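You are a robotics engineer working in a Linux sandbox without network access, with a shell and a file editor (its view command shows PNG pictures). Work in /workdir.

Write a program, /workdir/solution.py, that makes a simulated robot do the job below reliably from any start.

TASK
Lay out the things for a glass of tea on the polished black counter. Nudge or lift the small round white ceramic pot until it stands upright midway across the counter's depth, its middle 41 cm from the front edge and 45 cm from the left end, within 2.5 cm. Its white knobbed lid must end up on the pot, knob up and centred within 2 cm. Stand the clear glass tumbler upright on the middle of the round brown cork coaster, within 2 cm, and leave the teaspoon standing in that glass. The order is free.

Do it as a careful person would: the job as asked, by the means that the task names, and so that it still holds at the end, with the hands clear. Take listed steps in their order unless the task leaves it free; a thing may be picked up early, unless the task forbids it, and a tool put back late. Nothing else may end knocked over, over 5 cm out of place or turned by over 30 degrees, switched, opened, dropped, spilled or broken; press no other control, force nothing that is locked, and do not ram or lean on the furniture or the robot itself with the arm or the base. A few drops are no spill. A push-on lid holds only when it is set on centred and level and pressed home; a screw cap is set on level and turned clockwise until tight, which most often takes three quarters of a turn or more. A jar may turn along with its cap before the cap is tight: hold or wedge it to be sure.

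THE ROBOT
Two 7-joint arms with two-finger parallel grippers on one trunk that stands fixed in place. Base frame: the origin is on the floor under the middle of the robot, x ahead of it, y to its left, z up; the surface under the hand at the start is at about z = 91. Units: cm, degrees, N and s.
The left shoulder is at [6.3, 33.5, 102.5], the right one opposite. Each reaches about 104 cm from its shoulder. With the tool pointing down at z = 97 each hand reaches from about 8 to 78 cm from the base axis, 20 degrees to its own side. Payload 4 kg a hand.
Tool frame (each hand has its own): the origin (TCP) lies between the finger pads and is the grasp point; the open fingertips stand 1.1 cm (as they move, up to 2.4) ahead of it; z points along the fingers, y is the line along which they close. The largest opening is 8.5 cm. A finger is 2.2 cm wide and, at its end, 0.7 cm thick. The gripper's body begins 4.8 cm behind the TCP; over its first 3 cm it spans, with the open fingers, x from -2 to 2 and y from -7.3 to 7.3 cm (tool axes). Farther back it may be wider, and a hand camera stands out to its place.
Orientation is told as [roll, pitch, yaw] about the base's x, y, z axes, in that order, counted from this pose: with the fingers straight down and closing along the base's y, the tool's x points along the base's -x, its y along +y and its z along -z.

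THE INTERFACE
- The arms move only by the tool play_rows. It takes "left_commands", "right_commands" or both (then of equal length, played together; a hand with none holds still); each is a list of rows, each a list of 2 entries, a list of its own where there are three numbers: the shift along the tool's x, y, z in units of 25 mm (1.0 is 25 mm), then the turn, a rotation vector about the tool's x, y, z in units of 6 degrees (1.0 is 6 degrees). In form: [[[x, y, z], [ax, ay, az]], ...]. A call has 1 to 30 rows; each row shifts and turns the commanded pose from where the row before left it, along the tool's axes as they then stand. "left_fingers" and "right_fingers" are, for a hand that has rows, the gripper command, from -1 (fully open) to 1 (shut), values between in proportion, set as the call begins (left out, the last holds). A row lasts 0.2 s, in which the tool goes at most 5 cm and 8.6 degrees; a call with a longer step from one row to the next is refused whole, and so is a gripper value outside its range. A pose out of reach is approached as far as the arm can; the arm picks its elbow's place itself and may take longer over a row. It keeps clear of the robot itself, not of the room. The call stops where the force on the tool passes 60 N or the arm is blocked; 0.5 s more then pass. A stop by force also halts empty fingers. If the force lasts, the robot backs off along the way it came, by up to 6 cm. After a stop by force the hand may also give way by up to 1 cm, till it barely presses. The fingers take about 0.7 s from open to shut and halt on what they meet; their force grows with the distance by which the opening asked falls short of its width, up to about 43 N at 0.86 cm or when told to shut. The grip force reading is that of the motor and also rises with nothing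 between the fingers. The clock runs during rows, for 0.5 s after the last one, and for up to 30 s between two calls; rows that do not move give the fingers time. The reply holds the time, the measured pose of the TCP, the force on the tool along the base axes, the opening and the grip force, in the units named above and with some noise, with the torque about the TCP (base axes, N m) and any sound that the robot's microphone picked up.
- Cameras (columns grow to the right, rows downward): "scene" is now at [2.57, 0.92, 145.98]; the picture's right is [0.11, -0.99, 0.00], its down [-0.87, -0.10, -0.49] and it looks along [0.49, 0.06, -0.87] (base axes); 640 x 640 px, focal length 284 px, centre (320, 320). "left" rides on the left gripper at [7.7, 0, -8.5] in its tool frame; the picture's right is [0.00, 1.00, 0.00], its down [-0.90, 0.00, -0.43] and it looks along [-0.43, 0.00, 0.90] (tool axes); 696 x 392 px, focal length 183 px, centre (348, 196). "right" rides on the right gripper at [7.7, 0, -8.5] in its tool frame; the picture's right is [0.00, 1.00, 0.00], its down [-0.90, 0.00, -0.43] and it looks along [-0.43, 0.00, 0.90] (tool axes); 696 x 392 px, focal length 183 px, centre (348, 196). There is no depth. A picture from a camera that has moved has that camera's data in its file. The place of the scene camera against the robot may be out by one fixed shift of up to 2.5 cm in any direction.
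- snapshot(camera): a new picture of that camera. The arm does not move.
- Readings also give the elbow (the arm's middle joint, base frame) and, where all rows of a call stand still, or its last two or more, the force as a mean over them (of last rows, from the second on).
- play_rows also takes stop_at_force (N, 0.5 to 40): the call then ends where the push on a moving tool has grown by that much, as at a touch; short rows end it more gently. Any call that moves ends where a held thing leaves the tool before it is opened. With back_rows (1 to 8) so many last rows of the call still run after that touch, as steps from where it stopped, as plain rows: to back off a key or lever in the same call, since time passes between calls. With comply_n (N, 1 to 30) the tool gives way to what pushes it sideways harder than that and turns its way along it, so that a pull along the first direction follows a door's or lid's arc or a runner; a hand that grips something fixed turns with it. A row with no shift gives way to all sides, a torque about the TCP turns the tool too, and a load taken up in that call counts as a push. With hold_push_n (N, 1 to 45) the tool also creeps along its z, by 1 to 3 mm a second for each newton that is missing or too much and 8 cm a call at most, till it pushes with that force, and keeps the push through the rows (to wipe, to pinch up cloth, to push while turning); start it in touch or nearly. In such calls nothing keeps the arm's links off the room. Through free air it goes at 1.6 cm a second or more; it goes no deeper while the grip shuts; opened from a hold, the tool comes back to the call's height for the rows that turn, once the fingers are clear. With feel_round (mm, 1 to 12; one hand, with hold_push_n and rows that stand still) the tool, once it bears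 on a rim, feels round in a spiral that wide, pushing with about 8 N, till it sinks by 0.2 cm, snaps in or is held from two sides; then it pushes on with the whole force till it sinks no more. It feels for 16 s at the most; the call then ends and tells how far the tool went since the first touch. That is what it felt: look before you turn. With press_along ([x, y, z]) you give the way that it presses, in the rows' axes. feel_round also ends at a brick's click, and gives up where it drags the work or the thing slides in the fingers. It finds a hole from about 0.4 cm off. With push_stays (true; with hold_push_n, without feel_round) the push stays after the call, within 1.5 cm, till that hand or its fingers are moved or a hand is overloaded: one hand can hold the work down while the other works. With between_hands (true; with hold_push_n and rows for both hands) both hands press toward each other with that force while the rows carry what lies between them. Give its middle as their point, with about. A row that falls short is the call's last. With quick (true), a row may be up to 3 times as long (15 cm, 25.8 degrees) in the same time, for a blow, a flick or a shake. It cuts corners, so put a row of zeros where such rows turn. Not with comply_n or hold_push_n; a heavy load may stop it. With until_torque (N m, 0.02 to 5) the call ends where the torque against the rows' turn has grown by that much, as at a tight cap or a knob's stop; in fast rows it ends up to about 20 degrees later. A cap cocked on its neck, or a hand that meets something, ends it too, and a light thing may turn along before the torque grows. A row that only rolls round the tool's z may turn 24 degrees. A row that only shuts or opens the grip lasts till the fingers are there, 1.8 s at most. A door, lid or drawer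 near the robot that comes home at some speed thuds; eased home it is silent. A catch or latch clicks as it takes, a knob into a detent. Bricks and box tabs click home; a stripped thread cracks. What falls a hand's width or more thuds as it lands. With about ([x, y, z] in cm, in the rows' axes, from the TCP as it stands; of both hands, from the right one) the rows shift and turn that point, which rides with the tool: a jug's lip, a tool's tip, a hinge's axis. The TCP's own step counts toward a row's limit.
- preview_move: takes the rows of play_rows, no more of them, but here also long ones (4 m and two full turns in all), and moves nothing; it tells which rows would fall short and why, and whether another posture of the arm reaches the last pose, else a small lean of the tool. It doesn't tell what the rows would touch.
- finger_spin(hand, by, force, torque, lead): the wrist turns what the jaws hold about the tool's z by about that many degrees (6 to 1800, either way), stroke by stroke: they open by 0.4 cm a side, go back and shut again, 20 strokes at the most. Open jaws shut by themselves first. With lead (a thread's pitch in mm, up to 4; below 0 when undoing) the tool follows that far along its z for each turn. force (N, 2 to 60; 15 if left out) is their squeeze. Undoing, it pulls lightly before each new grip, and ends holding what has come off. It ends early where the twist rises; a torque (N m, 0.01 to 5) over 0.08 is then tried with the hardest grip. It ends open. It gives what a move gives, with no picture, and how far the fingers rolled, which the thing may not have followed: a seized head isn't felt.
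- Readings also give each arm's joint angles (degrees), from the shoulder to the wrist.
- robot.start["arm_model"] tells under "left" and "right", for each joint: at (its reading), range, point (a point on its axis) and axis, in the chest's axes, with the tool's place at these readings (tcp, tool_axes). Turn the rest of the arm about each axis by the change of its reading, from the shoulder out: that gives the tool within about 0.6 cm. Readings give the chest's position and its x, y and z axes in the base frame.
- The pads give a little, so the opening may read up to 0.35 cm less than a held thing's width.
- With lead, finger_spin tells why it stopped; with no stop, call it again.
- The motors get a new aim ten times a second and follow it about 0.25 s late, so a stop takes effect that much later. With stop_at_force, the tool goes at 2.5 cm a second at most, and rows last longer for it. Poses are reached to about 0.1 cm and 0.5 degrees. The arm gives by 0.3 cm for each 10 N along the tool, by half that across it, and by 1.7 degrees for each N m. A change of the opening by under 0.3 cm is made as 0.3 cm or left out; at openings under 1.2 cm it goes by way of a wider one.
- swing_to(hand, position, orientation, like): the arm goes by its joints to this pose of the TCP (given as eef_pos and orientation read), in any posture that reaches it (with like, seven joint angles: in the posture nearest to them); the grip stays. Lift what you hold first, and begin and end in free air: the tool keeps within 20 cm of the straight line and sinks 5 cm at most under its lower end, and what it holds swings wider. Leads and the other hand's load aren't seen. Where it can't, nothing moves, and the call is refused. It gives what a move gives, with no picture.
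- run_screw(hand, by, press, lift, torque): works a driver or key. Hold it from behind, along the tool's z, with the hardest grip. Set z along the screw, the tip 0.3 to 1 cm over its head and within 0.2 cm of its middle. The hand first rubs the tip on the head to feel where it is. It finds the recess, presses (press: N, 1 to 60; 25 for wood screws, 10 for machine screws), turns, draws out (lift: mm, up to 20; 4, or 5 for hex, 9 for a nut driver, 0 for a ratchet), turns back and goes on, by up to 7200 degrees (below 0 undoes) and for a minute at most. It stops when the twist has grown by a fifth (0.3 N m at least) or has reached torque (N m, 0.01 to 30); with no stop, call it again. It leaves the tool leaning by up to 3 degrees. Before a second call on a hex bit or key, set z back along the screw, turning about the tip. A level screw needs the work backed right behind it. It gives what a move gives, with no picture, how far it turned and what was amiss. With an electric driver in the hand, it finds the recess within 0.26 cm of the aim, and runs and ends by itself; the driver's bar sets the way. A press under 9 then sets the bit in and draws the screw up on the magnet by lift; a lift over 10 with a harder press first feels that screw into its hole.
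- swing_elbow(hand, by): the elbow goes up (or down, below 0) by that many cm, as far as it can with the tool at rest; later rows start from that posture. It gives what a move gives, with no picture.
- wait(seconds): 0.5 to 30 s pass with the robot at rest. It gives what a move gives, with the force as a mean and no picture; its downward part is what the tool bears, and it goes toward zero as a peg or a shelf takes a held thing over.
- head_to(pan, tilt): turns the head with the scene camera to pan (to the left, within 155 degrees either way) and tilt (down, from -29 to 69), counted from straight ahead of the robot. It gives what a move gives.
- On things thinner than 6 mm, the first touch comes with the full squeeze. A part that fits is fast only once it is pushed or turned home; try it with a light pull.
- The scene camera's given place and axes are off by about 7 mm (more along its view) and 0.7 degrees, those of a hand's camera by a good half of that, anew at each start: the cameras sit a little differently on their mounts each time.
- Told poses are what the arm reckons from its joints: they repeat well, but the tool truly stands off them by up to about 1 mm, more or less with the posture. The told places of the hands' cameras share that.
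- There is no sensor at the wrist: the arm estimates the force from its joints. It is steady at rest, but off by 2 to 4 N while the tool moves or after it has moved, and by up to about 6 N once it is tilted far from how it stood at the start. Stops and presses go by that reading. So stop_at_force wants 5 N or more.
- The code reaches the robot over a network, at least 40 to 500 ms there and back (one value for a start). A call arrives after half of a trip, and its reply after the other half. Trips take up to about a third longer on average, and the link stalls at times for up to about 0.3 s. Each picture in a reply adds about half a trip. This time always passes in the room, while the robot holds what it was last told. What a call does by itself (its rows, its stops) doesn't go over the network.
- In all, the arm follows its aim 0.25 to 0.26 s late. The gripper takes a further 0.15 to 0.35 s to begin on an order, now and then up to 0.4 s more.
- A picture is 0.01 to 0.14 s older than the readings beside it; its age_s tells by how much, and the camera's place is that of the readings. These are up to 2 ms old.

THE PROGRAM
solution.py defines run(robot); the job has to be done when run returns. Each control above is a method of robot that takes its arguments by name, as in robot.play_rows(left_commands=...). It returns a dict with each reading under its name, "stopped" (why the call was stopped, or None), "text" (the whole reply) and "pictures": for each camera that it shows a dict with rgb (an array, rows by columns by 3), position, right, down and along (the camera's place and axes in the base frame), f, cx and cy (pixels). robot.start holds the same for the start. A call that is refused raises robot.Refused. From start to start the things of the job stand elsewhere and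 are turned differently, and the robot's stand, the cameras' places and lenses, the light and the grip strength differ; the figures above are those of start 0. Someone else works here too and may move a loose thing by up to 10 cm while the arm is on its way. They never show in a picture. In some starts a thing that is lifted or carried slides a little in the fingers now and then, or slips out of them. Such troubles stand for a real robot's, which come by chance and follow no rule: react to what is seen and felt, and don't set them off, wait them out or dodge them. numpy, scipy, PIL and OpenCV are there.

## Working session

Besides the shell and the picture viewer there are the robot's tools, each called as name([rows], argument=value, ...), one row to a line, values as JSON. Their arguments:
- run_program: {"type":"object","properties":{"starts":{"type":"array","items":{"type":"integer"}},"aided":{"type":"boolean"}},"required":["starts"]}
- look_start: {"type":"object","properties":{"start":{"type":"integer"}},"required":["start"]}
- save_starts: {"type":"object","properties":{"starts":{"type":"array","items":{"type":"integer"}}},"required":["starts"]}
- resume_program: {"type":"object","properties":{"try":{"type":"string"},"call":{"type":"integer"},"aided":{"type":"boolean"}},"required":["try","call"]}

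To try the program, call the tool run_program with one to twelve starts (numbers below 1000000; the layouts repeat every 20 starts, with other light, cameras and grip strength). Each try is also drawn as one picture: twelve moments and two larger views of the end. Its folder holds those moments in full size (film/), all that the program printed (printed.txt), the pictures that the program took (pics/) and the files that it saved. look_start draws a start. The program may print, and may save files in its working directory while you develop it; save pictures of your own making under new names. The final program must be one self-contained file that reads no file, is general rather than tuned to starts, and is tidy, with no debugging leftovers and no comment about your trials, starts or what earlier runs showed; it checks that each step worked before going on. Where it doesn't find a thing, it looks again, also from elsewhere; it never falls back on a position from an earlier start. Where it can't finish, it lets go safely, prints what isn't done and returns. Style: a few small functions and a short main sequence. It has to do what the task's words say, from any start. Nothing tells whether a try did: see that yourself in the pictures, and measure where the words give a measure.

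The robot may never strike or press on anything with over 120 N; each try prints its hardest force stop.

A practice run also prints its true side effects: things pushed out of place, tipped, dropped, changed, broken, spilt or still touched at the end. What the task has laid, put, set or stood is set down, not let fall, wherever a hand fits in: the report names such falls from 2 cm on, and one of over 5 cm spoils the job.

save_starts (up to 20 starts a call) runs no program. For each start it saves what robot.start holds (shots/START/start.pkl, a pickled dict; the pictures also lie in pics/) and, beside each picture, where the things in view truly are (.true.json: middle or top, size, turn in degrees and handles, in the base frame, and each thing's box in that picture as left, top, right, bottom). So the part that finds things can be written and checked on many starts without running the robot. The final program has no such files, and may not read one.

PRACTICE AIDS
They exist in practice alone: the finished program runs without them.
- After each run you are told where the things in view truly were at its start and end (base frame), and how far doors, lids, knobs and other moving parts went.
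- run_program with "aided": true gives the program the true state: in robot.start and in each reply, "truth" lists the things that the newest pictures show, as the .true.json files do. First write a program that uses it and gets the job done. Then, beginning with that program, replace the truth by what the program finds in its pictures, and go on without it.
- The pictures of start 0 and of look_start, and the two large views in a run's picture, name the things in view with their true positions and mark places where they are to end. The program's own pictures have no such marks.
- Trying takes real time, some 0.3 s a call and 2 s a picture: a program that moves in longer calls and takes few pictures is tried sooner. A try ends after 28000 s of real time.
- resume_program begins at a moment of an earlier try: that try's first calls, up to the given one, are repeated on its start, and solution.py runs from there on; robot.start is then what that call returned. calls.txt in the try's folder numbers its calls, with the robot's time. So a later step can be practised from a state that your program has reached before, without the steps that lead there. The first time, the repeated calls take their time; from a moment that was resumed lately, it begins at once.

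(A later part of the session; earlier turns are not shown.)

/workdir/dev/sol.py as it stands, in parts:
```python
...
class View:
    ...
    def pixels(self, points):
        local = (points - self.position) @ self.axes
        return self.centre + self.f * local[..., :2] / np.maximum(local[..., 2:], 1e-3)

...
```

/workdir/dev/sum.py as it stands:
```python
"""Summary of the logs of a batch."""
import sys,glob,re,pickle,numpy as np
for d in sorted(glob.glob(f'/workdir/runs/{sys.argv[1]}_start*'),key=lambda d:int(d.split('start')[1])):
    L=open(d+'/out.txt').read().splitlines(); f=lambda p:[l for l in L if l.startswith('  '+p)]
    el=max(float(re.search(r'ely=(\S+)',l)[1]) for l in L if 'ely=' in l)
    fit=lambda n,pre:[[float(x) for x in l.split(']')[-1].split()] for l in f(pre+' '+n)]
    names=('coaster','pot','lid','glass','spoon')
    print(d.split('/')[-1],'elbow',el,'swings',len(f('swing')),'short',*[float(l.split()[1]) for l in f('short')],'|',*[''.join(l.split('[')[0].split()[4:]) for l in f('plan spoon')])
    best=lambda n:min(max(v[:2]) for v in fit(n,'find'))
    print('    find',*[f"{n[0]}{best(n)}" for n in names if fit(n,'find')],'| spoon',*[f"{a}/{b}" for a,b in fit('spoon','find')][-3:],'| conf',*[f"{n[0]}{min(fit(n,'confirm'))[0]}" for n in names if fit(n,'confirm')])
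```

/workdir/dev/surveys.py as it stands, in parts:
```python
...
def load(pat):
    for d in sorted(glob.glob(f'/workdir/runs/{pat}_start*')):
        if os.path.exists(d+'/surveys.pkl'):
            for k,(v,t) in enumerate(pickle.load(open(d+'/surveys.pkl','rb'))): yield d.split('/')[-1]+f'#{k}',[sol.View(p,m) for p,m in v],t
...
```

View /workdir/runs/014_start67/film.png

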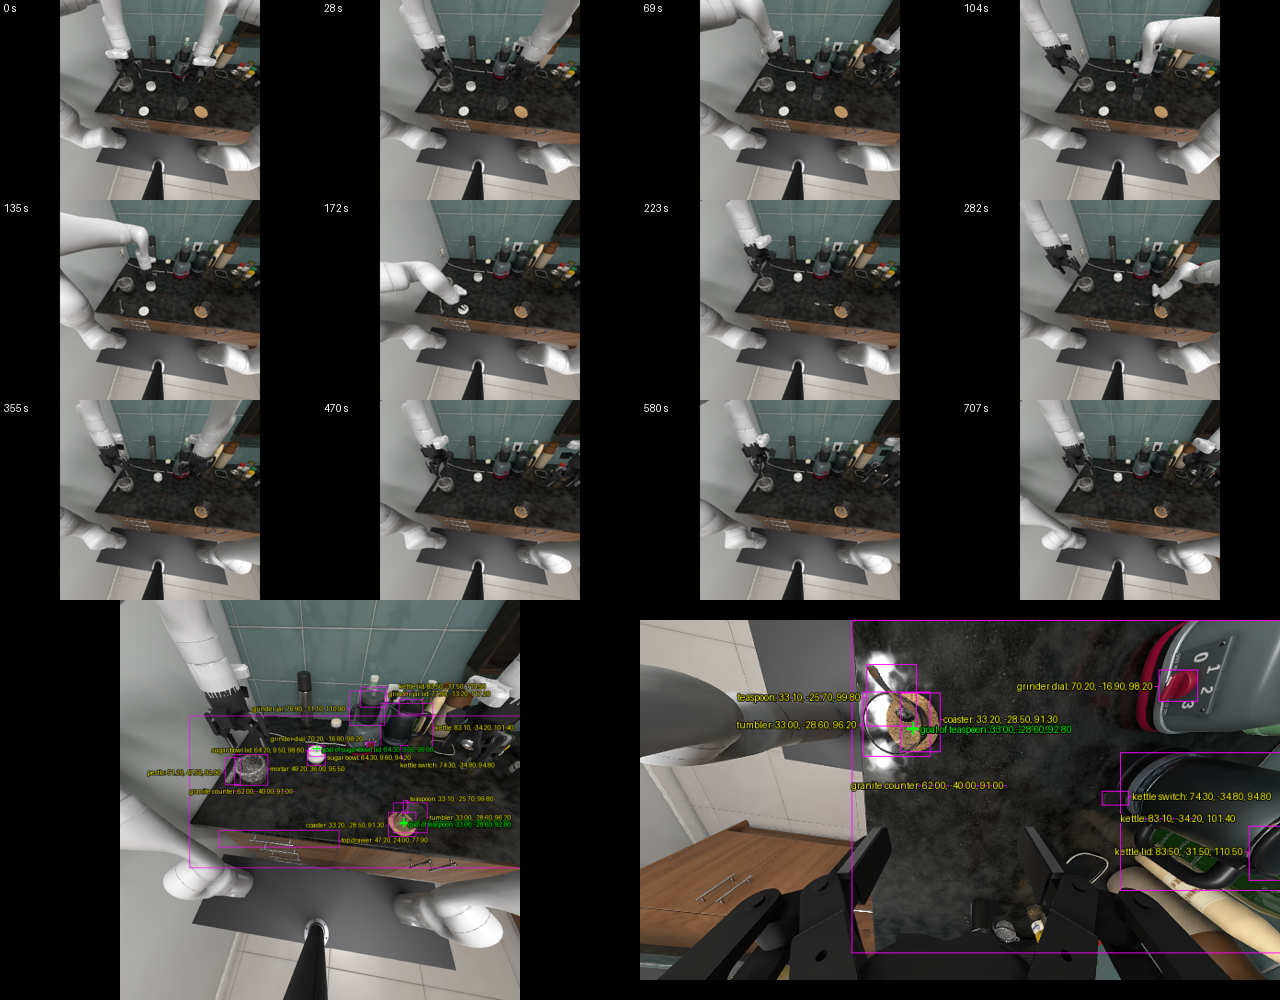

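```bash
cd /workdir && awk '/\[315\]/{f=1} f' runs/014_start67/out.txt | grep -v "pic \|find coaster\|find pot\|find lid\|find glass\|  way\|plan\|>grip>" | sed 's/run>//; s/>play//; s/F=\[[^]]*\]//; s/  */ /g' | grep -v "\] r " | cut -c1-170 | head -120; python3 dev/sheet.py 2>&1 | tail -3; cat dev/sheet.py
```

```text
 [315] l survey>travel>go n=14 p=[43.76, 24.42, 118.0] q67=[99.5, 68.4] ely=30.92 o=8.51 
 swing right [14.42, -44.69, 142.1]
 [331] l survey>go n=5 p=[48.27, 11.0, 116.94] q67=[102.7, 87.4] ely=25.69 o=8.51 
 [336] l survey>go n=16 p=[57.12, 16.08, 116.04] q67=[59.1, -15.0] ely=28.89 o=8.51 
 [339] l survey>go n=5 p=[42.14, 3.96, 117.93] q67=[84.7, -31.5] ely=26.79 o=8.51 
 [342] l survey>go n=6 p=[39.4, 27.39, 117.9] q67=[98.0, -1.1] ely=32.19 o=8.51 
 swing right [13.69, -38.8, 143.51]
 swing right [21.11, -33.7, 141.79]
 find spoon [ 76.41 -55.45 91. 92. 0. ] 1.13 0.75
Looking again: no hand can take the spoon
 [373] l survey>travel>go n=14 p=[42.79, 27.6, 118.02] q67=[99.4, 86.9] ely=30.79 o=8.51 
 [384] l survey>go n=5 p=[45.64, 10.48, 117.11] q67=[101.2, 79.3] ely=24.42 o=8.51 
 [388] l survey>go n=13 p=[54.83, 16.24, 116.04] q67=[57.7, -7.0] ely=30.02 o=8.51 
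 [390] l survey>go n=5 p=[42.93, 4.15, 118.04] q67=[89.7, -50.2] ely=22.99 o=8.51 
 [393] l survey>go n=6 p=[37.19, 25.71, 117.77] q67=[97.5, -9.6] ely=33.09 o=8.51 
 swing right [12.1, -38.61, 143.79]
 swing right [19.9, -35.39, 142.2]
 find spoon [ 76.2 -54.87 91. 96. 0. ] 1.0 0.63
Looking again: the spoon was not found
 [422] l survey>travel>go n=14 p=[40.24, 24.07, 118.01] q67=[98.7, 73.2] ely=30.29 o=8.51 
 [432] l survey>go n=5 p=[46.15, 8.62, 117.03] q67=[103.6, 90.0] ely=21.19 o=8.51 
 [436] l survey>go n=15 p=[54.49, 19.88, 116.01] q67=[56.7, -7.0] ely=30.29 o=8.51 
 [438] l survey>go n=5 p=[41.28, 6.57, 117.95] q67=[87.3, -46.0] ely=24.61 o=8.51 
 [441] l survey>go n=6 p=[37.46, 27.76, 118.07] q67=[98.3, -1.0] ely=32.99 o=8.51 
 swing right [19.9, -33.51, 142.22]
 find spoon [ 76.43 -54.9 91. 92. 0. ] 1.0 0.72
Looking again: no hand can take the spoon
 [470] l survey>travel>go n=14 p=[40.29, 26.38, 117.98] q67=[99.0, 88.9] ely=30.1 o=8.51 
 [480] l survey>go n=5 p=[48.32, 10.91, 117.05] q67=[104.0, 96.9] ely=20.21 o=8.51 
 [484] l survey>go n=13 p=[55.08, 19.18, 116.07] q67=[59.9, 23.5] ely=28.3 o=8.51 
 [486] l survey>go n=6 p=[41.81, 4.28, 117.97] q67=[87.8, -28.4] ely=19.0 o=8.51 
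 [490] l survey>go n=6 p=[39.23, 25.97, 117.83] q67=[98.7, -11.7] ely=27.99 o=8.51 
 swing right [22.31, -35.3, 141.18]
 find spoon [ 24.11 45.79 91. 284. 0. ] 1.02 0.78
 [521] l bring>set_aside>carry>pick>travel>go n=14 p=[28.55, 31.41, 116.2] q67=[101.7, -17.6] ely=48.0 o=3.01 stopped in row 6 (left hand): the arm was blocked (upper arm
Looking again: stopped in row 6 (left hand): the arm was blocked (upper arm on something outside); the commanded pose is now the measured one
 swing left [0.09, 41.3, 143.31]
 [527] l survey>travel>go n=13 p=[42.95, 25.91, 117.94] q67=[99.6, 81.2] ely=27.81 o=3.01 
 [538] l survey>go n=5 p=[47.31, 10.15, 116.99] q67=[104.2, 102.9] ely=19.92 o=8.48 
 [542] l survey>go n=15 p=[56.15, 18.06, 116.11] q67=[58.5, 12.0] ely=26.21 o=8.48 
 [544] l survey>go n=6 p=[40.35, 4.21, 117.9] q67=[88.5, -36.4] ely=19.29 o=8.48 
 [547] l survey>go n=6 p=[39.75, 27.12, 117.91] q67=[98.9, -2.3] ely=27.69 o=8.48 
 swing right [12.29, -38.9, 143.7]
 swing right [20.89, -34.5, 141.81]
 find spoon [ 76.41 -54.8 91. 92. 0. ] 1.06 0.82
Looking again: no hand can take the spoon
 [578] l survey>travel>go n=15 p=[41.3, 26.0, 118.04] q67=[99.4, 83.6] ely=27.6 o=8.48 
 [589] l survey>go n=6 p=[47.05, 10.27, 117.08] q67=[104.6, 109.8] ely=18.79 o=8.48 
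 [594] l survey>go n=17 p=[55.91, 17.39, 115.93] q67=[61.9, 7.5] ely=18.6 o=8.48 
 [596] l survey>go n=6 p=[39.09, 4.29, 118.0] q67=[89.3, -12.2] ely=15.8 o=8.48 
 [599] l survey>go n=6 p=[37.86, 27.88, 117.91] q67=[98.4, -4.9] ely=27.51 o=8.48 
 swing right [19.7, -32.71, 142.29]
 find spoon [ 24.07 45.72 91. 284. 0. ] 1.08 0.72
Looking again: no hand can take the spoon
 [630] l survey>travel>go n=16 p=[40.54, 26.63, 117.9] q67=[99.3, 69.5] ely=37.5 o=8.48 
 swing left [11.7, 37.5, 144.0]
 [642] l survey>go n=5 p=[48.73, 11.34, 117.12] q67=[108.1, 64.7] ely=33.51 o=8.48 
 swing left [28.68, 33.51, 137.91]
 [648] l survey>go n=15 p=[55.9, 19.47, 115.99] q67=[58.4, -18.2] ely=34.4 o=8.48 
 [650] l survey>go n=5 p=[42.43, 5.93, 117.94] q67=[89.3, -48.5] ely=33.22 o=8.48 
 swing left [18.2, 33.31, 142.8]
 [654] l survey>go n=5 p=[37.56, 24.61, 117.93] q67=[97.5, -7.8] ely=32.38 o=8.48 
 swing right [21.7, -33.8, 141.61]
 find spoon [ 76.41 -54.48 91. 92. 0. ] 1.13 0.62
Looking again: no hand can take the spoon
 [682] l survey>travel>go n=16 p=[42.72, 25.21, 117.96] q67=[100.9, 74.6] ely=39.52 o=8.48 
 swing left [14.19, 36.89, 143.6]
 [694] l survey>go n=4 p=[45.66, 10.68, 117.0] q67=[104.5, 61.3] ely=33.09 o=8.48 
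 swing left [25.31, 33.09, 139.9]
 [700] l survey>go n=12 p=[58.02, 19.05, 115.94] q67=[58.2, 7.0] ely=35.71 o=8.48 
 [702] l survey>go n=6 p=[40.13, 4.28, 117.97] q67=[98.6, -73.1] ely=33.2 o=8.48 
 swing left [23.62, 33.1, 140.69]
 [707] l survey>go n=6 p=[39.83, 25.29, 118.11] q67=[104.4, -50.6] ely=47.11 o=8.48 stopped in row 6 (left hand): the arm was blocked (upper arm on something outside); th
Looking again: stopped in row 6 (left hand): the arm was blocked (upper arm on something outside); the commanded pose is now the measured one
Not done: spoon
    return _nx.concatenate(arrs, 0, dtype=dtype, casting=casting)
           ~~~~~~~~~~~~~~~^^^^^^^^^^^^^^^^^^^^^^^^^^^^^^^^^^^^^^^
ValueError: need at least one array to concatenate
"""sheet.py run:i run:i ...  (run like 010_start40)"""
import pickle,sys,numpy as np,cv2
ims=[];C={}
for a in sys.argv[1:]:
    r,i=a.split(':'); i=int(i)
    L=C.setdefault(r,None) or pickle.load(open(f'/workdir/runs/{r}/log.pkl','rb')); C[r]=L
    im=L[i]['pic']['rgb'][:,:,::-1].copy()
    if im.shape[0]!=392: im=cv2.resize(im,(696,392))
    cv2.putText(im,f"{a} {L[i]['tag']}",(5,385),0,.6,(0,0,255),2); ims.append(im)
if len(ims)%2: ims.append(ims[0]*0)
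cv2.imwrite('/workdir/pics/sheet.png',np.vstack([np.hstack(ims[i:i+2]) for i in range(0,len(ims),2)]))
```

```bash
cd /workdir && python3 - <<'E'
import pickle,numpy as np
L=pickle.load(open('runs/014_start67/log.pkl','rb'))
for i,e in enumerate(L):
    if e['cam']=='left': r=e['rep']; print(i,round(r['clock']),e['tag'][-22:],r['left_eef_pos'],r['left_joint angles'],r['left_elbow'])
import pickle
st=pickle.load(open('shots/7/start.pkl','rb'))
for j in st['arm_model']['left']['joints'] if 'joints' in st['arm_model']['left'] else [st['arm_model']['left']]: print(j)
E
python3 dev/sheet.py 014_start67:45 014_start67:46 014_start67:47 014_start67:51 014_start67:52 014_start67:53 014_start67:54 014_start67:49; grep -n -B8 "blocked" runs/014_start67/out.txt | head -12 | cut -c1-220
```

```text
2 0  [40.83, 21.25, 115.41] [-19.5, 11.8, -48.7, 77.6, 9.0, 94.5, 152.1] [13.4, 36.39, 143.8]
3 4 survey>picture [42.53, 25.07, 117.98] [-14.0, 11.0, -34.0, 71.6, 6.3, 99.2, 83.1] [13.29, 35.48, 143.79]
5 9 survey>picture [48.61, 10.43, 117.09] [10.3, 28.5, -37.0, 50.7, 17.2, 105.1, 74.6] [25.51, 30.1, 139.61]
6 15 survey>picture [57.26, 16.0, 116.04] [4.1, 10.8, -13.5, 81.3, -3.0, 58.8, 10.4] [13.72, 33.0, 143.8]
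7 17 survey>picture [39.7, 7.44, 117.89] [35.0, 6.5, -10.8, 77.4, 11.5, 84.7, -40.8] [10.1, 30.81, 144.29]
8 19 survey>picture [37.14, 24.55, 117.95] [16.9, 1.6, 2.1, 80.4, -0.1, 98.2, -18.2] [7.31, 33.19, 144.5]
14 55 survey>picture [42.55, 25.08, 118.05] [13.0, 8.5, 1.0, 72.5, 0.1, 98.8, 89.2] [12.19, 32.1, 144.08]
16 63 survey>picture [46.43, 11.86, 117.06] [24.9, 20.5, -4.1, 58.3, 1.2, 101.0, 96.5] [19.61, 27.29, 141.9]
17 69 survey>picture [55.03, 18.55, 115.88] [29.0, 6.0, 10.5, 87.0, 4.9, 57.8, -12.3] [10.2, 31.3, 144.31]
18 72 survey>picture [40.0, 4.53, 118.06] [45.3, 8.9, -0.6, 73.9, 8.9, 85.2, -35.2] [11.0, 28.69, 144.0]
19 75 survey>picture [37.31, 24.84, 117.87] [25.9, 1.3, 12.3, 80.9, -0.6, 97.7, -20.2] [7.19, 33.0, 144.5]
27 135 arry>pick>view>picture [51.29, 14.17, 102.75] [26.8, 18.8, 4.6, 88.0, 0.0, 63.3, -7.5] [18.39, 27.3, 142.29]
28 156 ing>carry>view>picture [63.09, 10.28, 104.71] [21.7, 35.9, 1.9, 56.5, -2.8, 77.7, 10.0] [29.19, 24.4, 136.5]
29 163 arry>pick>view>picture [27.84, 15.78, 100.53] [29.0, -8.2, -9.6, 122.7, 0.5, 55.4, -8.6] [0.9, 36.5, 144.1]
30 178 rry>place>view>picture [64.1, 17.84, 104.42] [7.2, 41.1, -6.0, 47.8, -5.5, 89.3, 78.4] [33.5, 30.1, 134.19]
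31 188 ing>carry>view>picture [64.21, 11.18, 108.33] [14.4, 45.2, -4.6, 32.7, -6.3, 99.1, 71.4] [35.0, 26.09, 132.21]
32 196 arry>pick>view>picture [32.76, 37.05, 98.25] [6.1, 10.4, 24.0, 110.5, -8.3, 75.1, -10.8] [13.8, 32.81, 143.81]
33 223 survey>picture [40.92, 25.12, 118.14] [13.3, 6.7, 0.7, 74.5, 0.1, 99.1, 86.1] [10.9, 32.39, 144.31]
35 233 survey>picture [48.64, 10.8, 117.01] [26.0, 24.6, -2.2, 52.2, 0.6, 103.2, 79.1] [21.9, 25.79, 140.81]
36 237 survey>picture [56.65, 19.19, 116.19] [30.3, 7.9, 12.6, 84.5, 6.4, 58.6, -16.3] [11.39, 30.51, 144.09]
37 240 survey>picture [40.09, 5.78, 117.92] [50.4, 10.4, 3.5, 72.4, 12.5, 89.0, -57.2] [11.31, 27.4, 143.9]
38 242 survey>picture [40.63, 27.93, 117.94] [22.7, 5.3, 17.4, 76.6, -2.1, 98.7, -10.4] [10.0, 31.9, 144.42]
45 317 survey>picture [43.74, 24.43, 118.02] [20.0, 10.4, 9.8, 70.3, -1.8, 99.5, 68.3] [13.4, 30.89, 143.79]
47 331 survey>picture [48.27, 11.0, 116.94] [27.2, 23.8, -0.2, 53.5, 0.0, 102.7, 87.4] [21.42, 25.69, 141.01]
48 336 survey>picture [57.12, 16.08, 116.04] [37.4, 10.1, 18.2, 82.2, 4.3, 59.1, -15.0] [12.28, 28.89, 143.9]
49 339 survey>picture [42.14, 3.96, 117.93] [51.6, 11.2, 9.5, 71.4, 6.3, 84.7, -31.5] [11.58, 26.79, 143.68]
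50 342 survey>picture [39.4, 27.39, 117.9] [28.7, 3.3, 21.1, 78.9, -1.2, 98.0, -1.1] [8.58, 32.19, 144.5]
55 375 survey>picture [42.8, 27.59, 118.0] [24.7, 8.6, 20.8, 72.9, -3.2, 99.4, 86.9] [12.09, 30.79, 144.09]
57 384 survey>picture [45.64, 10.48, 117.11] [37.8, 20.3, 14.3, 58.8, -5.1, 101.2, 79.3] [18.0, 24.42, 141.89]
58 388 survey>picture [54.83, 16.24, 116.04] [43.5, 6.5, 25.4, 86.6, 0.7, 57.7, -7.0] [10.09, 30.02, 144.31]
59 390 survey>picture [42.93, 4.15, 118.04] [63.7, 15.5, 25.4, 66.7, 5.4, 89.7, -50.2] [11.62, 22.99, 143.0]
60 393 survey>picture [37.19, 25.71, 117.77] [44.1, 0.3, 32.0, 82.1, -0.5, 97.5, -9.6] [6.89, 33.09, 144.6]
65 424 survey>picture [40.26, 24.08, 118.02] [43.4, 5.9, 33.8, 76.5, -3.3, 98.7, 73.2] [9.8, 30.29, 144.3]
67 432 survey>picture [46.15, 8.62, 117.03] [45.6, 23.7, 26.8, 55.2, -10.5, 103.6, 90.0] [18.41, 21.19, 140.89]
68 436 survey>picture [54.49, 19.88, 116.01] [56.6, 4.5, 43.0, 89.7, -0.1, 56.7, -7.0] [8.71, 30.29, 144.4]
69 438 survey>picture [41.28, 6.57, 117.95] [75.7, 11.6, 40.1, 73.2, 3.6, 87.3, -46.0] [8.9, 24.61, 143.61]
70 441 survey>picture [37.46, 27.76, 118.07] [56.1, 0.0, 47.4, 81.9, 0.1, 98.3, -1.0] [6.91, 32.99, 144.59]
75 471 survey>picture [40.28, 26.38, 117.99] [46.7, 5.7, 41.4, 77.2, -3.5, 98.9, 88.9] [9.6, 30.2, 144.31]
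77 480 survey>picture [48.32, 10.91, 117.05] [46.5, 25.2, 37.1, 54.6, -15.7, 104.0, 96.9] [19.0, 20.21, 140.4]
78 484 survey>picture [55.08, 19.18, 116.07] [59.6, 7.3, 55.7, 88.1, -17.7, 59.9, 23.5] [9.69, 28.3, 144.1]
79 486 survey>picture [41.81, 4.28, 117.97] [90.6, 18.6, 67.2, 71.2, -9.9, 87.8, -28.4] [6.8, 19.0, 142.21]
80 490 survey>picture [39.23, 25.97, 117.83] [75.7, 6.5, 74.1, 79.7, -6.3, 98.7, -11.7] [8.3, 27.99, 144.19]
85 529 survey>picture [42.92, 25.88, 117.94] [45.8, 10.2, 45.1, 73.3, -7.4, 99.5, 81.1] [12.0, 27.91, 143.8]
87 538 survey>picture [47.31, 10.15, 116.99] [48.5, 24.9, 37.3, 55.2, -15.2, 104.2, 102.9] [18.51, 19.92, 140.52]
88 542 survey>picture [56.15, 18.06, 116.11] [66.5, 9.9, 61.0, 86.9, -15.1, 58.5, 12.0] [9.9, 26.21, 143.79]
89 544 survey>picture [40.35, 4.21, 117.9] [93.8, 18.1, 67.4, 72.0, -7.5, 88.5, -36.4] [5.99, 19.29, 142.31]
90 547 survey>picture [39.75, 27.12, 117.91] [72.7, 7.2, 74.5, 79.2, -7.3, 98.9, -2.3] [8.71, 27.69, 144.1]
95 580 survey>picture [41.3, 26.0, 118.04] [58.1, 8.7, 57.6, 75.9, -7.2, 99.4, 83.6] [10.42, 27.6, 144.0]
97 589 survey>picture [47.05, 10.27, 117.08] [52.4, 25.4, 44.9, 56.0, -18.1, 104.6, 109.8] [17.79, 18.79, 140.3]
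98 594 survey>picture [55.91, 17.39, 115.93] [82.5, 19.5, 85.2, 86.4, -23.7, 61.9, 7.5] [9.0, 18.6, 141.91]
99 596 survey>picture [39.09, 4.29, 118.0] [105.4, 23.8, 92.0, 75.9, -21.0, 89.3, -12.2] [2.51, 15.8, 140.7]
100 599 survey>picture [37.86, 27.88, 117.91] [96.7, 6.5, 100.1, 82.5, -7.1, 98.4, -4.9] [6.69, 27.51, 144.21]
105 631 survey>picture [40.52, 26.6, 117.92] [130.9, -10.5, 109.2, 77.6, 10.4, 99.3, 69.5] [11.7, 37.5, 144.0]
107 642 survey>picture [48.73, 11.34, 117.12] [175.1, -33.4, 113.4, 54.1, 32.0, 108.1, 64.7] [28.68, 33.51, 137.91]
108 648 survey>picture [55.9, 19.47, 115.99] [151.0, -8.6, 127.9, 87.4, 15.9, 58.4, -18.2] [11.8, 34.4, 144.19]
109 650 survey>picture [42.43, 5.93, 117.94] [172.3, -17.5, 111.5, 74.2, 28.1, 89.3, -48.5] [18.09, 33.22, 142.79]
110 654 survey>picture [37.56, 24.61, 117.93] [117.9, -0.9, 104.8, 81.9, 0.6, 97.5, -7.8] [7.19, 32.38, 144.6]
115 683 survey>picture [42.7, 25.23, 117.96] [138.8, -16.5, 108.9, 73.6, 15.7, 100.9, 74.6] [15.5, 39.52, 143.03]
117 694 survey>picture [45.66, 10.68, 117.0] [175.4, -27.9, 119.0, 59.9, 25.2, 104.5, 61.3] [25.31, 33.09, 139.9]
118 700 survey>picture [58.02, 19.05, 115.94] [151.0, -12.3, 132.8, 83.6, 5.2, 58.2, 7.0] [14.2, 35.71, 143.7]
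119 702 survey>picture [40.13, 4.28, 117.97] [175.3, -25.5, 95.8, 73.3, 40.9, 98.6, -73.1] [23.59, 33.2, 140.7]
{'at': [24.61, 3.97, -8.06, 75.48, 0.52, 100.6, 147.42], 'range': [[-175.0, 175.0], [-126.0, 126.0], [-175.0, 175.0], [2.0, 145.0], [-175.0, 175.0], [-117.0, 117.0], [-175.0, 175.0]], 'point': [[6.0, 33.0, -12.84], [6.22, 33.49, 0.0], [7.81, 33.46, 20.99], [8.79, 32.32, 41.98], [25.72, 20.76, 45.82], [34.49, 15.14, 47.76], [34.47, 15.12, 31.02]], 'axis': [[0.0, 0.0, -1.0], [0.4164, 0.9092, 0.0], [0.0629, -0.0288, 0.9976], [0.5395, 0.8419, -0.0097], [0.8286, -0.5289, 0.1837], [0.5381, 0.8429, -0.0008], [-0.0006, -0.0006, -1.0]], 'slides': [False, False, False, False, False, False, False], 'tcp': [34.46, 15.11, 16.81], 'tool_axes': [[-1.0, -0.0005, 0.0006], [-0.0005, 1.0, -0.0006], [-0.0006, -0.0006, -1.0]]}
337-  find glass [ 32.97 -28.61  91.6    0.     0.  ] 1.25 2.13
338-  find spoon [ 24.11  45.79  91.   284.     0.  ] 1.02 0.78
339-  plan spoon glass 2391.9 left (180, 15) [ 24.1  45.8  91.  284.    0. ] [ 32.7 -29.7 100.6  75.  -75. ]
340-  plan spoon None 9.8 left (0, -15) [ 24.1  45.8  91.  284.    0. ] [ 36.3 -11.   91.  300.    0. ]
341-  way [[39.0, -34.0, 118.0, -9.0, -0.0], [34.0, -54.0, 118.0, -24.0, -1.0], [32.0, -62.0, 118.0, -30.0, 0.0], [32.0, -62.0, 118.0, -30.0, 0.0]] [12.7 29.5  3.4 20.8 16.5 17.8 76.8 80.7 51.  15.3  3. ]
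342-  [516] r bring>set_aside>carry>park>travel>go>play n=10 p=[31.89, -61.91, 118.11] q67=[99.1, 15.0] ely=-40.29 F=[0.7, 1.2, 0.2] o=8.48 
343-  [519] l bring>set_aside>carry>pick>grip>play n=5 p=[39.21, 26.1, 117.84] q67=[98.7, -11.6] ely=28.11 F=[-0.4, 1.1, -0.2] o=3.01 
344-  way [[39.0, 26.0, 118.0, 9.0, -0.0], [20.0, 36.0, 115.0, -34.0, -5.0], [23.0, 48.0, 99.0, -76.0, -15.0], [23.0, 48.0, 98.0, -76.0, -15.0]] [15.6  5.9  2.9 11.1  7.7 14.2  7.7  4.4 72.9  0.8  3. ]
345:  [521] l bring>set_aside>carry>pick>travel>go>play n=14 p=[28.55, 31.41, 116.2] q67=[101.7, -17.6] ely=48.0 F=[0.2, -1.6, -1.6] o=3.01 stopped in row 6 (left hand): the arm was blocked (upper arm on something outsid
346:Looking again: stopped in row 6 (left hand): the arm was blocked (upper arm on something outside); the commanded pose is now the measured one
--
460-  [694] l survey>go>play n=4 p=[45.66, 10.68, 117.0] q67=[104.5, 61.3] ely=33.09 F=[-0.9, 0.5, -1.0] o=8.48 
```

View /workdir/pics/sheet.png

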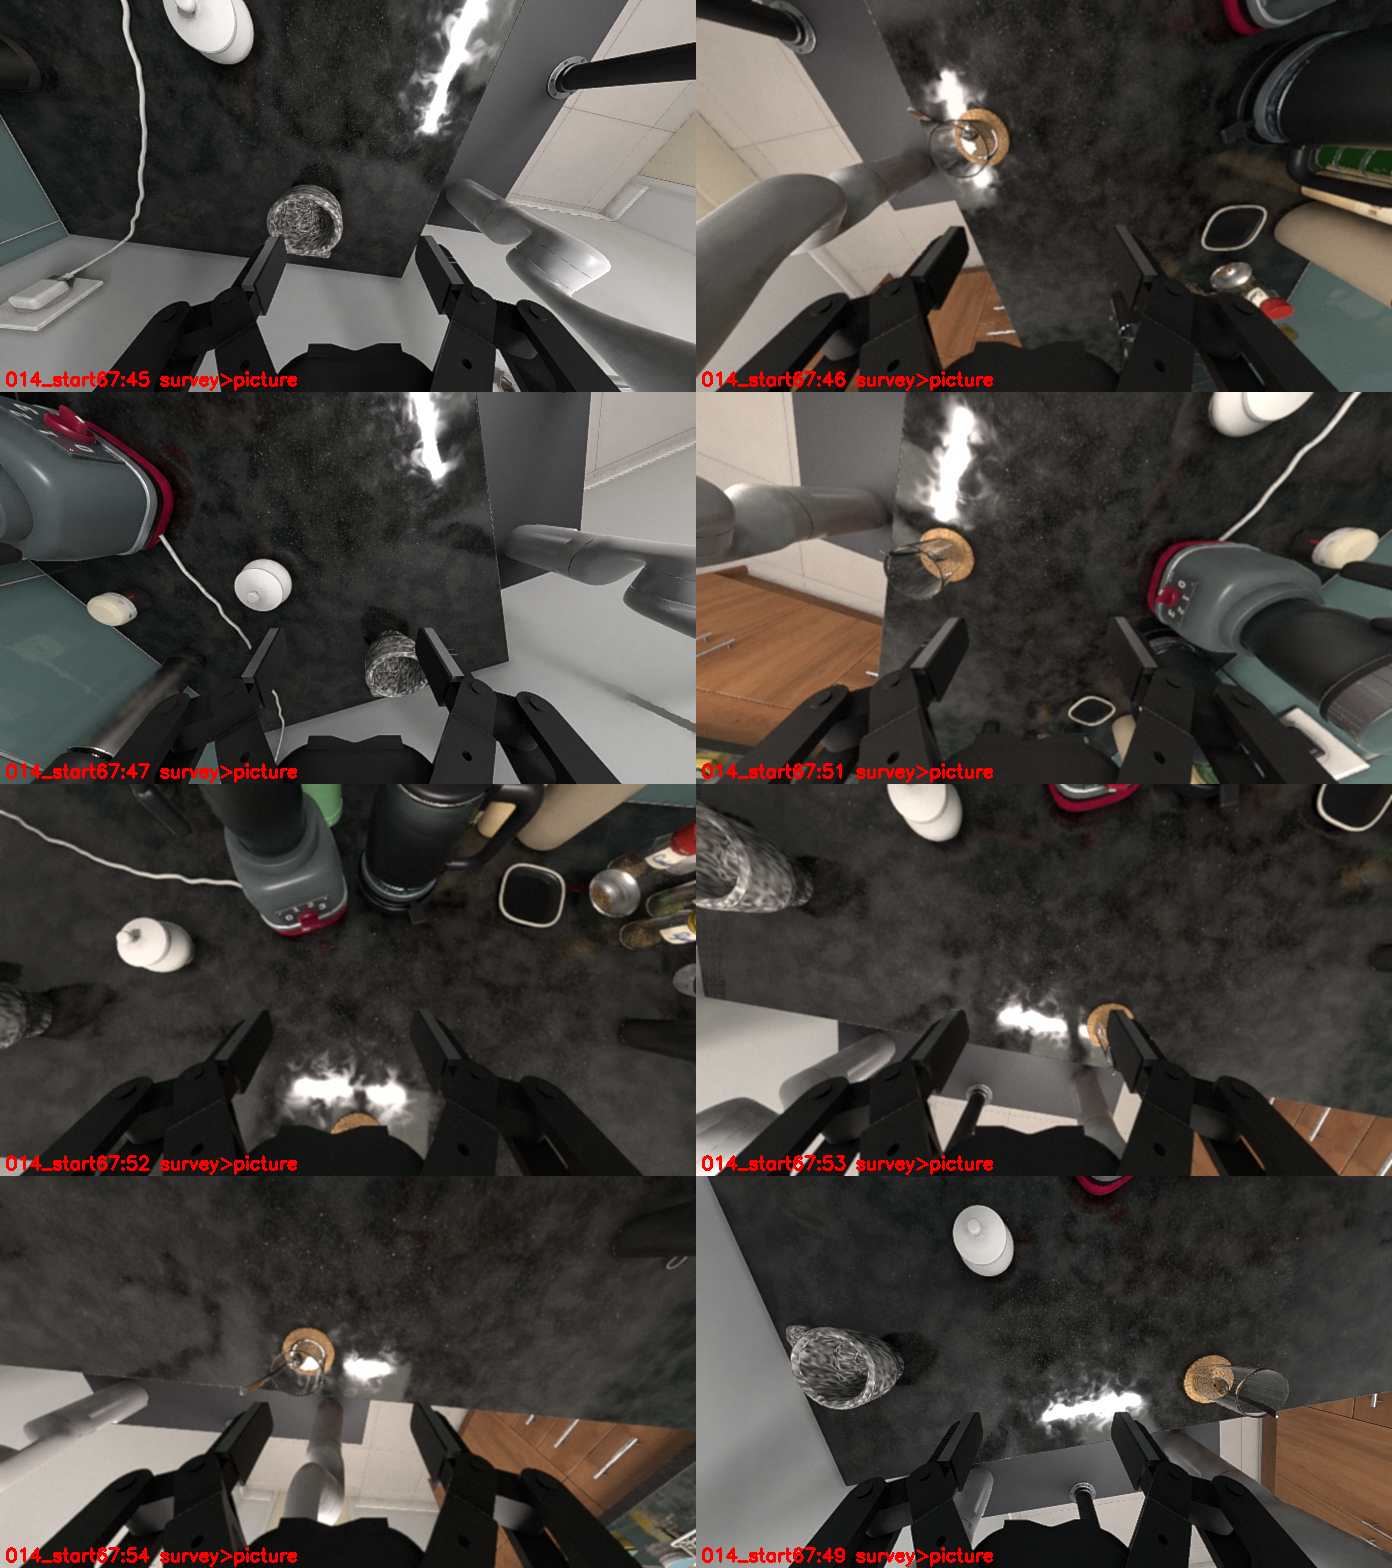

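```bash
cd /workdir && cat dev/surveys.py dev/t_ins.py dev/t_lean2.py; python3 dev/sum.py 014
```

```text
"""Cache all logged surveys as (name, [(picture, mount)], truth)."""
import sys,glob,pickle,os,numpy as np
sys.path.insert(0,'/workdir/dev'); import sol
from multiprocessing import Pool
def one(d):
    out=d+'/surveys.pkl'
    if os.path.exists(out) or not os.path.exists(d+'/log.pkl'): return
    L=pickle.load(open(d+'/log.pkl','rb')); S=[]; cur=[]
    n=int(sys.argv[2])
    for e in L+[dict(tag='')]:
        if 'survey' in e['tag'] and len(cur)<n: cur.append(e); continue
        if len(cur)==n: S.append(cur)
        cur=[e] if 'survey' in e['tag'] else []
    res=[]
    for s in S[:3]+S[3:][-2:]:
        v=[]
        for h in('left','right'):
            P=[e['pic'] for e in s if e['cam']==h]; m=sol.calibrate(P); v+=[(p,m) for p in P]
        res.append((v,s[-1]['truth']))
    pickle.dump(res,open(out,'wb'))
def load(pat):
    for d in sorted(glob.glob(f'/workdir/runs/{pat}_start*')):
        if os.path.exists(d+'/surveys.pkl'):
            for k,(v,t) in enumerate(pickle.load(open(d+'/surveys.pkl','rb'))): yield d.split('/')[-1]+f'#{k}',[sol.View(p,m) for p,m in v],t
if __name__=='__main__':
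    with Pool(2) as p: p.map(one,glob.glob(f'/workdir/runs/{sys.argv[1]}_start*'))
import sys; sys.path.insert(0,'/workdir/dev')
from fake import *
np.set_printoptions(linewidth=200,suppress=True)
for s in map(int,sys.argv[1:]):
    sc=scene_of(truth(s)); arms=[FA('left'),FA('right')]
    for n in('glass','pot','lid'): sc.poses[n]=sc.poses[SUPPORTS[n][0]]+SUPPORTS[n][1]*UP
    print(s,sc.poses['glass'])
    targets=ahead(turned(sc.poses['glass']+6.65*UP),-1.1)+[0,0,2.3,0,-75]; room=sc.room('spoon'); src=sc.poses['spoon']
    for arm in arms:
        for grip in HOLDS['spoon'].grips:
            L=hand_poses(arm,'spoon',targets,grip); lb=loaded_balls('spoon',src,hand_poses(arm,'spoon',src,grip)); e=hand_balls(3)
            M=np.array([spare(sc,room,arm,h,b) for h,b in[(L+UP,e),(backed(L,7),e)]+[(h,lb) for h in approach(L,'glass')]])
            i=M[...,:-1].min((0,2)).argmax()
            print(arm.name,grip,L[i].round(),[(int(m[:-1].argmin()),round(float(m[:-1].min()),1)) for m in M[:,i]], (M.min((0,2))>0).sum())
import sys; sys.path.insert(0,'/workdir/dev')
import surveys, sol, numpy as np, cv2
from sol import *
D=list(surveys.load('010'))
def score(views,g,r,h,w,top):
    hd=np.radians(np.arange(0,360,2.))[:,None]
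    P=np.stack([g[0]+r*np.cos(hd),g[1]+r*np.sin(hd),g[2]+h+0*hd],-1)
    S=[]
    for v in views:
        side=np.cross(P-v.position,np.gradient(P,axis=1)); side*=w/np.linalg.norm(side,axis=-1,keepdims=True)
        (a,s),(b,_),(c,_)=(v.sample(P+k*side,(0,0,1)) for k in(0,1,-1))
        S.append((s*np.clip(a-np.maximum(b,c),0,1)).mean(1))
    S=np.sort(S,0); sc=S[-top:].mean(0)
    return sc.max()
for (r0,h0,r1,h1,w,top) in [(-6,12.1,0,6,.9,3),(-6,12.1,-1.5,7.5,.9,3),(-6,12.1,-3,9,.9,3),(-6,12.1,0,6,.9,4),(-6,12.1,0,6,1.1,3),(-6,12.4,0,6.2,.9,3),(-6,11.8,0,5.8,.9,3),(-6,12.1,0,6,.9,2),(-6.5,12.9,0,5.8,.9,3)]:
    pos=[];neg=[]
    for name,views,t in D:
        g=np.array(t['tumbler']['centre'])-[0,0,4.6]; sp=t['teaspoon']
        s=score(views,g,np.linspace(r0,r1,25),np.linspace(h0,h1,25),w,top)
        (pos if sp['centre'][2]>95 else neg).append(round(float(s),2))
    print(r0,h0,r1,h1,w,top,sorted(pos)[:5],np.median(pos),sorted(neg)[-4:])
014_start60 elbow 35.11 swings 0 short -0.06 0.07 0.09 -0.93 | right(180,15)
    find c2.52 p1.78 l2.11 g1.83 s1.43 | spoon 1.68/0.54 1.04/1.43 | conf c1.34 p2.84 l1.59 g1.87 s2.12
014_start61 elbow 36.41 swings 2 short 0.03 0.04 0.01 -0.98 | left(180,15)
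    find c2.52 p1.85 l1.93 g1.7 s1.62 | spoon 2.31/0.75 1.0/1.62 | conf c1.42 p2.79 l1.6 g2.05 s2.13
014_start62 elbow 33.11 swings 10 short 0.09 0.1 -0.0 -1.01 | left(180,15)
    find c2.35 p1.22 l1.52 g1.75 s1.81 | spoon 2.14/0.48 2.13/0.74 0.97/1.81 | conf c1.76 p2.47 l0.08 g1.97 s1.81
014_start63 elbow 34.22 swings 0 short 0.04 0.01 0.06 -1.04 | left(180,15)
    find c2.49 p1.89 l2.11 g1.77 s1.8 | spoon 2.52/0.55 0.97/1.8 | conf c1.68 p2.9 l1.66 g2.19 s2.05
014_start64 elbow 33.2 swings 0 short 0.03 0.08 0.09 0.35 -1.06 | left(180,15) left(0,-15) right(180,25)
    find c2.68 p1.71 l1.71 g2.24 s1.68 | spoon 1.89/0.69 0.98/1.68 | conf c1.48 p2.7 l1.35 g2.22 s1.84
014_start65 elbow 36.21 swings 5 short 0.1 0.04 0.03 -0.89 | left(180,15)
    find c2.43 p1.75 l2.15 g2.02 s1.78 | spoon 2.12/0.52 1.05/1.78 | conf c1.44 p2.75 l1.5 g1.67 s1.96
014_start66 elbow 33.11 swings 1 short 0.02 0.39 0.01 -1.0 | left(180,15) left(180,15)
    find c2.45 p1.63 l2.04 g2.0 s1.82 | spoon 2.2/0.75 2.27/0.57 0.99/1.82 | conf c1.71 p2.36 l1.57 g2.08 s1.95
014_start67 elbow 48.0 swings 22 short 0.36 0.09 0.04 -0.1 | left(180,15) right(0,15) right(0,15) right(0,-15) right(180,15) right(0,-15) left(180,15) left(0,-15) right(180,15) right(0,-15) left(180,15) left(0,-15) right(0,15) right(0,-15)
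    find c2.39 p1.69 l1.83 g1.78 s1.0 | spoon 1.06/0.82 1.08/0.72 1.13/0.62 | conf c1.55 p2.65 l1.49 g0.76 s1.38
014_start68 elbow 33.6 swings 1 short 0.05 -0.01 0.03 -0.91 | left(180,15)
    find c2.71 p1.83 l2.24 g1.91 s1.8 | spoon 2.07/0.77 1.87/0.63 1.07/1.8 | conf c1.58 p0.4 l1.74 g1.98 s1.86
014_start69 elbow 33.31 swings 3 short 0.01 -0.04 0.04 -0.22 | left(180,25) right(180,25)
    find c2.24 p1.5 l1.39 g1.8 s1.72 | spoon 2.27/0.6 2.03/0.57 1.06/1.72 | conf c1.34 p2.33 l1.5 g1.87 s1.59
```

```bash
cd /workdir && time python3 dev/surveys.py 014 10 && python3 dev/surveys.py 012 10 && python3 - <<'E'
import sys; sys.path.insert(0,'dev')
import surveys, numpy as np, cv2
from sol import *
tiles=[]
for pat in('010','012','014'):
  for name,views,t in surveys.load(pat):
    sp=t['teaspoon']; g=np.array(t['tumbler']['centre'])
    if sp['centre'][2]>95:
        d=np.array(sp['centre'])-g
        print(name,g[:2],round(float(np.hypot(*d[:2])),1),round(d[2],1),sp['tilt'],sp['yaw'],round(np.degrees(np.arctan2(-d[1],-d[0]))))
        if name in('014_start67#2','014_start67#4','014_start60#1','012_start57#2','014_start69#2'):
            row=[]
            for v in views:
                c=v.pixels(g+[0,0,2]); 
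                M=np.float32([[2,0,90-2*c[0]],[0,2,90-2*c[1]]]); row.append(cv2.warpAffine(v.rgb[:,:,::-1],M,(180,180),flags=cv2.INTER_CUBIC))
            tiles.append(np.hstack(row[2:]))
cv2.imwrite('pics/sheet.png',np.vstack(tiles))
E
```

```text
010_start40#3 [ 55.1 -36.5] 1.6 2.5 53 -166.0 -169
010_start40#4 [ 55.1 -36.5] 1.6 2.5 53 -166.0 -169
010_start41#2 [ 55.  -25.7] 1.7 2.5 54 -150.0 -144
010_start41#3 [ 55.  -25.7] 1.7 2.5 54 -150.0 -144
010_start41#4 [ 55.  -25.7] 1.7 2.5 54 -150.0 -144
010_start43#3 [ 61.1 -18.6] 1.6 2.5 55 120.0 120
010_start44#1 [ 51.1 -15. ] 1.6 2.5 55 -179.0 -173
010_start44#2 [ 51.1 -15. ] 1.6 2.5 55 -179.0 -173
010_start44#3 [ 51.1 -15. ] 1.6 2.5 55 -179.0 -173
010_start44#4 [ 51.1 -15. ] 1.6 2.5 55 -179.0 -173
010_start45#2 [59.  -9.9] 1.7 2.5 53 -176.0 -180
010_start45#3 [61.8 -9.5] 1.6 2.5 53 -161.0 -166
010_start45#4 [61.8 -9.5] 1.6 2.5 53 -161.0 -166
010_start46#2 [ 56.3 -25.1] 1.6 2.5 53 107.0 104
010_start46#3 [ 56.3 -25.1] 1.6 2.5 53 107.0 104
010_start46#4 [ 56.3 -25.1] 1.6 2.5 53 107.0 104
010_start47#1 [ 33.1 -28.7] 1.6 2.5 53 59.0 60
010_start48#1 [ 47.1 -17.9] 1.6 2.5 53 -135.0 -137
010_start48#2 [ 47.1 -17.9] 1.6 2.5 53 -135.0 -137
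010_start48#3 [ 47.1 -17.9] 1.6 2.5 53 -135.0 -137
010_start48#4 [ 47.1 -17.9] 1.6 2.5 53 -135.0 -137
010_start49#2 [ 46.7 -42. ] 1.6 2.5 53 111.0 112
010_start49#3 [ 46.7 -42. ] 1.6 2.5 53 111.0 112
012_start50#1 [51.  -3.5] 1.6 2.5 53 120.0 125
012_start51#2 [ 54.1 -26. ] 1.7 2.5 53 111.0 107
012_start52#3 [ 69.  -13.4] 1.7 2.5 53 170.0 177
012_start53#2 [ 38.8 -20.5] 1.7 2.5 54 73.0 73
012_start54#2 [ 77.4 -33.1] 1.6 2.5 54 -135.0 -137
012_start55#1 [ 44.2 -27.5] 1.6 2.5 53 74.0 76
012_start56#3 [ 65.3 -28.9] 2.0 2.8 92 -179.0 150
012_start57#2 [ 61.4 -29.1] 1.7 2.5 54 131.0 135
012_start58#2 [ 56.8 -32.7] 1.6 2.5 56 -154.0 -137
012_start59#1 [ 60.8 -30.8] 1.6 2.5 53 136.0 137
014_start60#1 [ 55.2 -36.4] 1.7 2.5 55 -148.0 -147
014_start61#1 [ 55.4 -25.7] 1.7 2.5 55 150.0 147
014_start62#2 [ 66.3 -23. ] 1.7 2.5 54 118.0 123
014_start63#1 [ 60.9 -18.7] 1.7 2.5 53 160.0 163
014_start64#1 [ 51.3 -14.8] 1.7 2.5 53 -139.0 -140
014_start65#1 [61.9 -9.7] 1.7 2.5 56 121.0 123
014_start66#2 [ 56.7 -26.6] 1.6 2.5 53 148.0 140
014_start67#3 [ 33.  -28.6] 2.9 3.6 113 -90.0 -92
014_start67#4 [ 33.  -28.6] 2.9 3.6 113 -90.0 -92
014_start68#2 [ 47.1 -18. ] 1.6 2.5 53 148.0 142
014_start69#3 [ 46.8 -42. ] 1.7 2.5 53 165.0 173
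real	1m19.698s
user	2m14.572s
sys	0m7.141s
```

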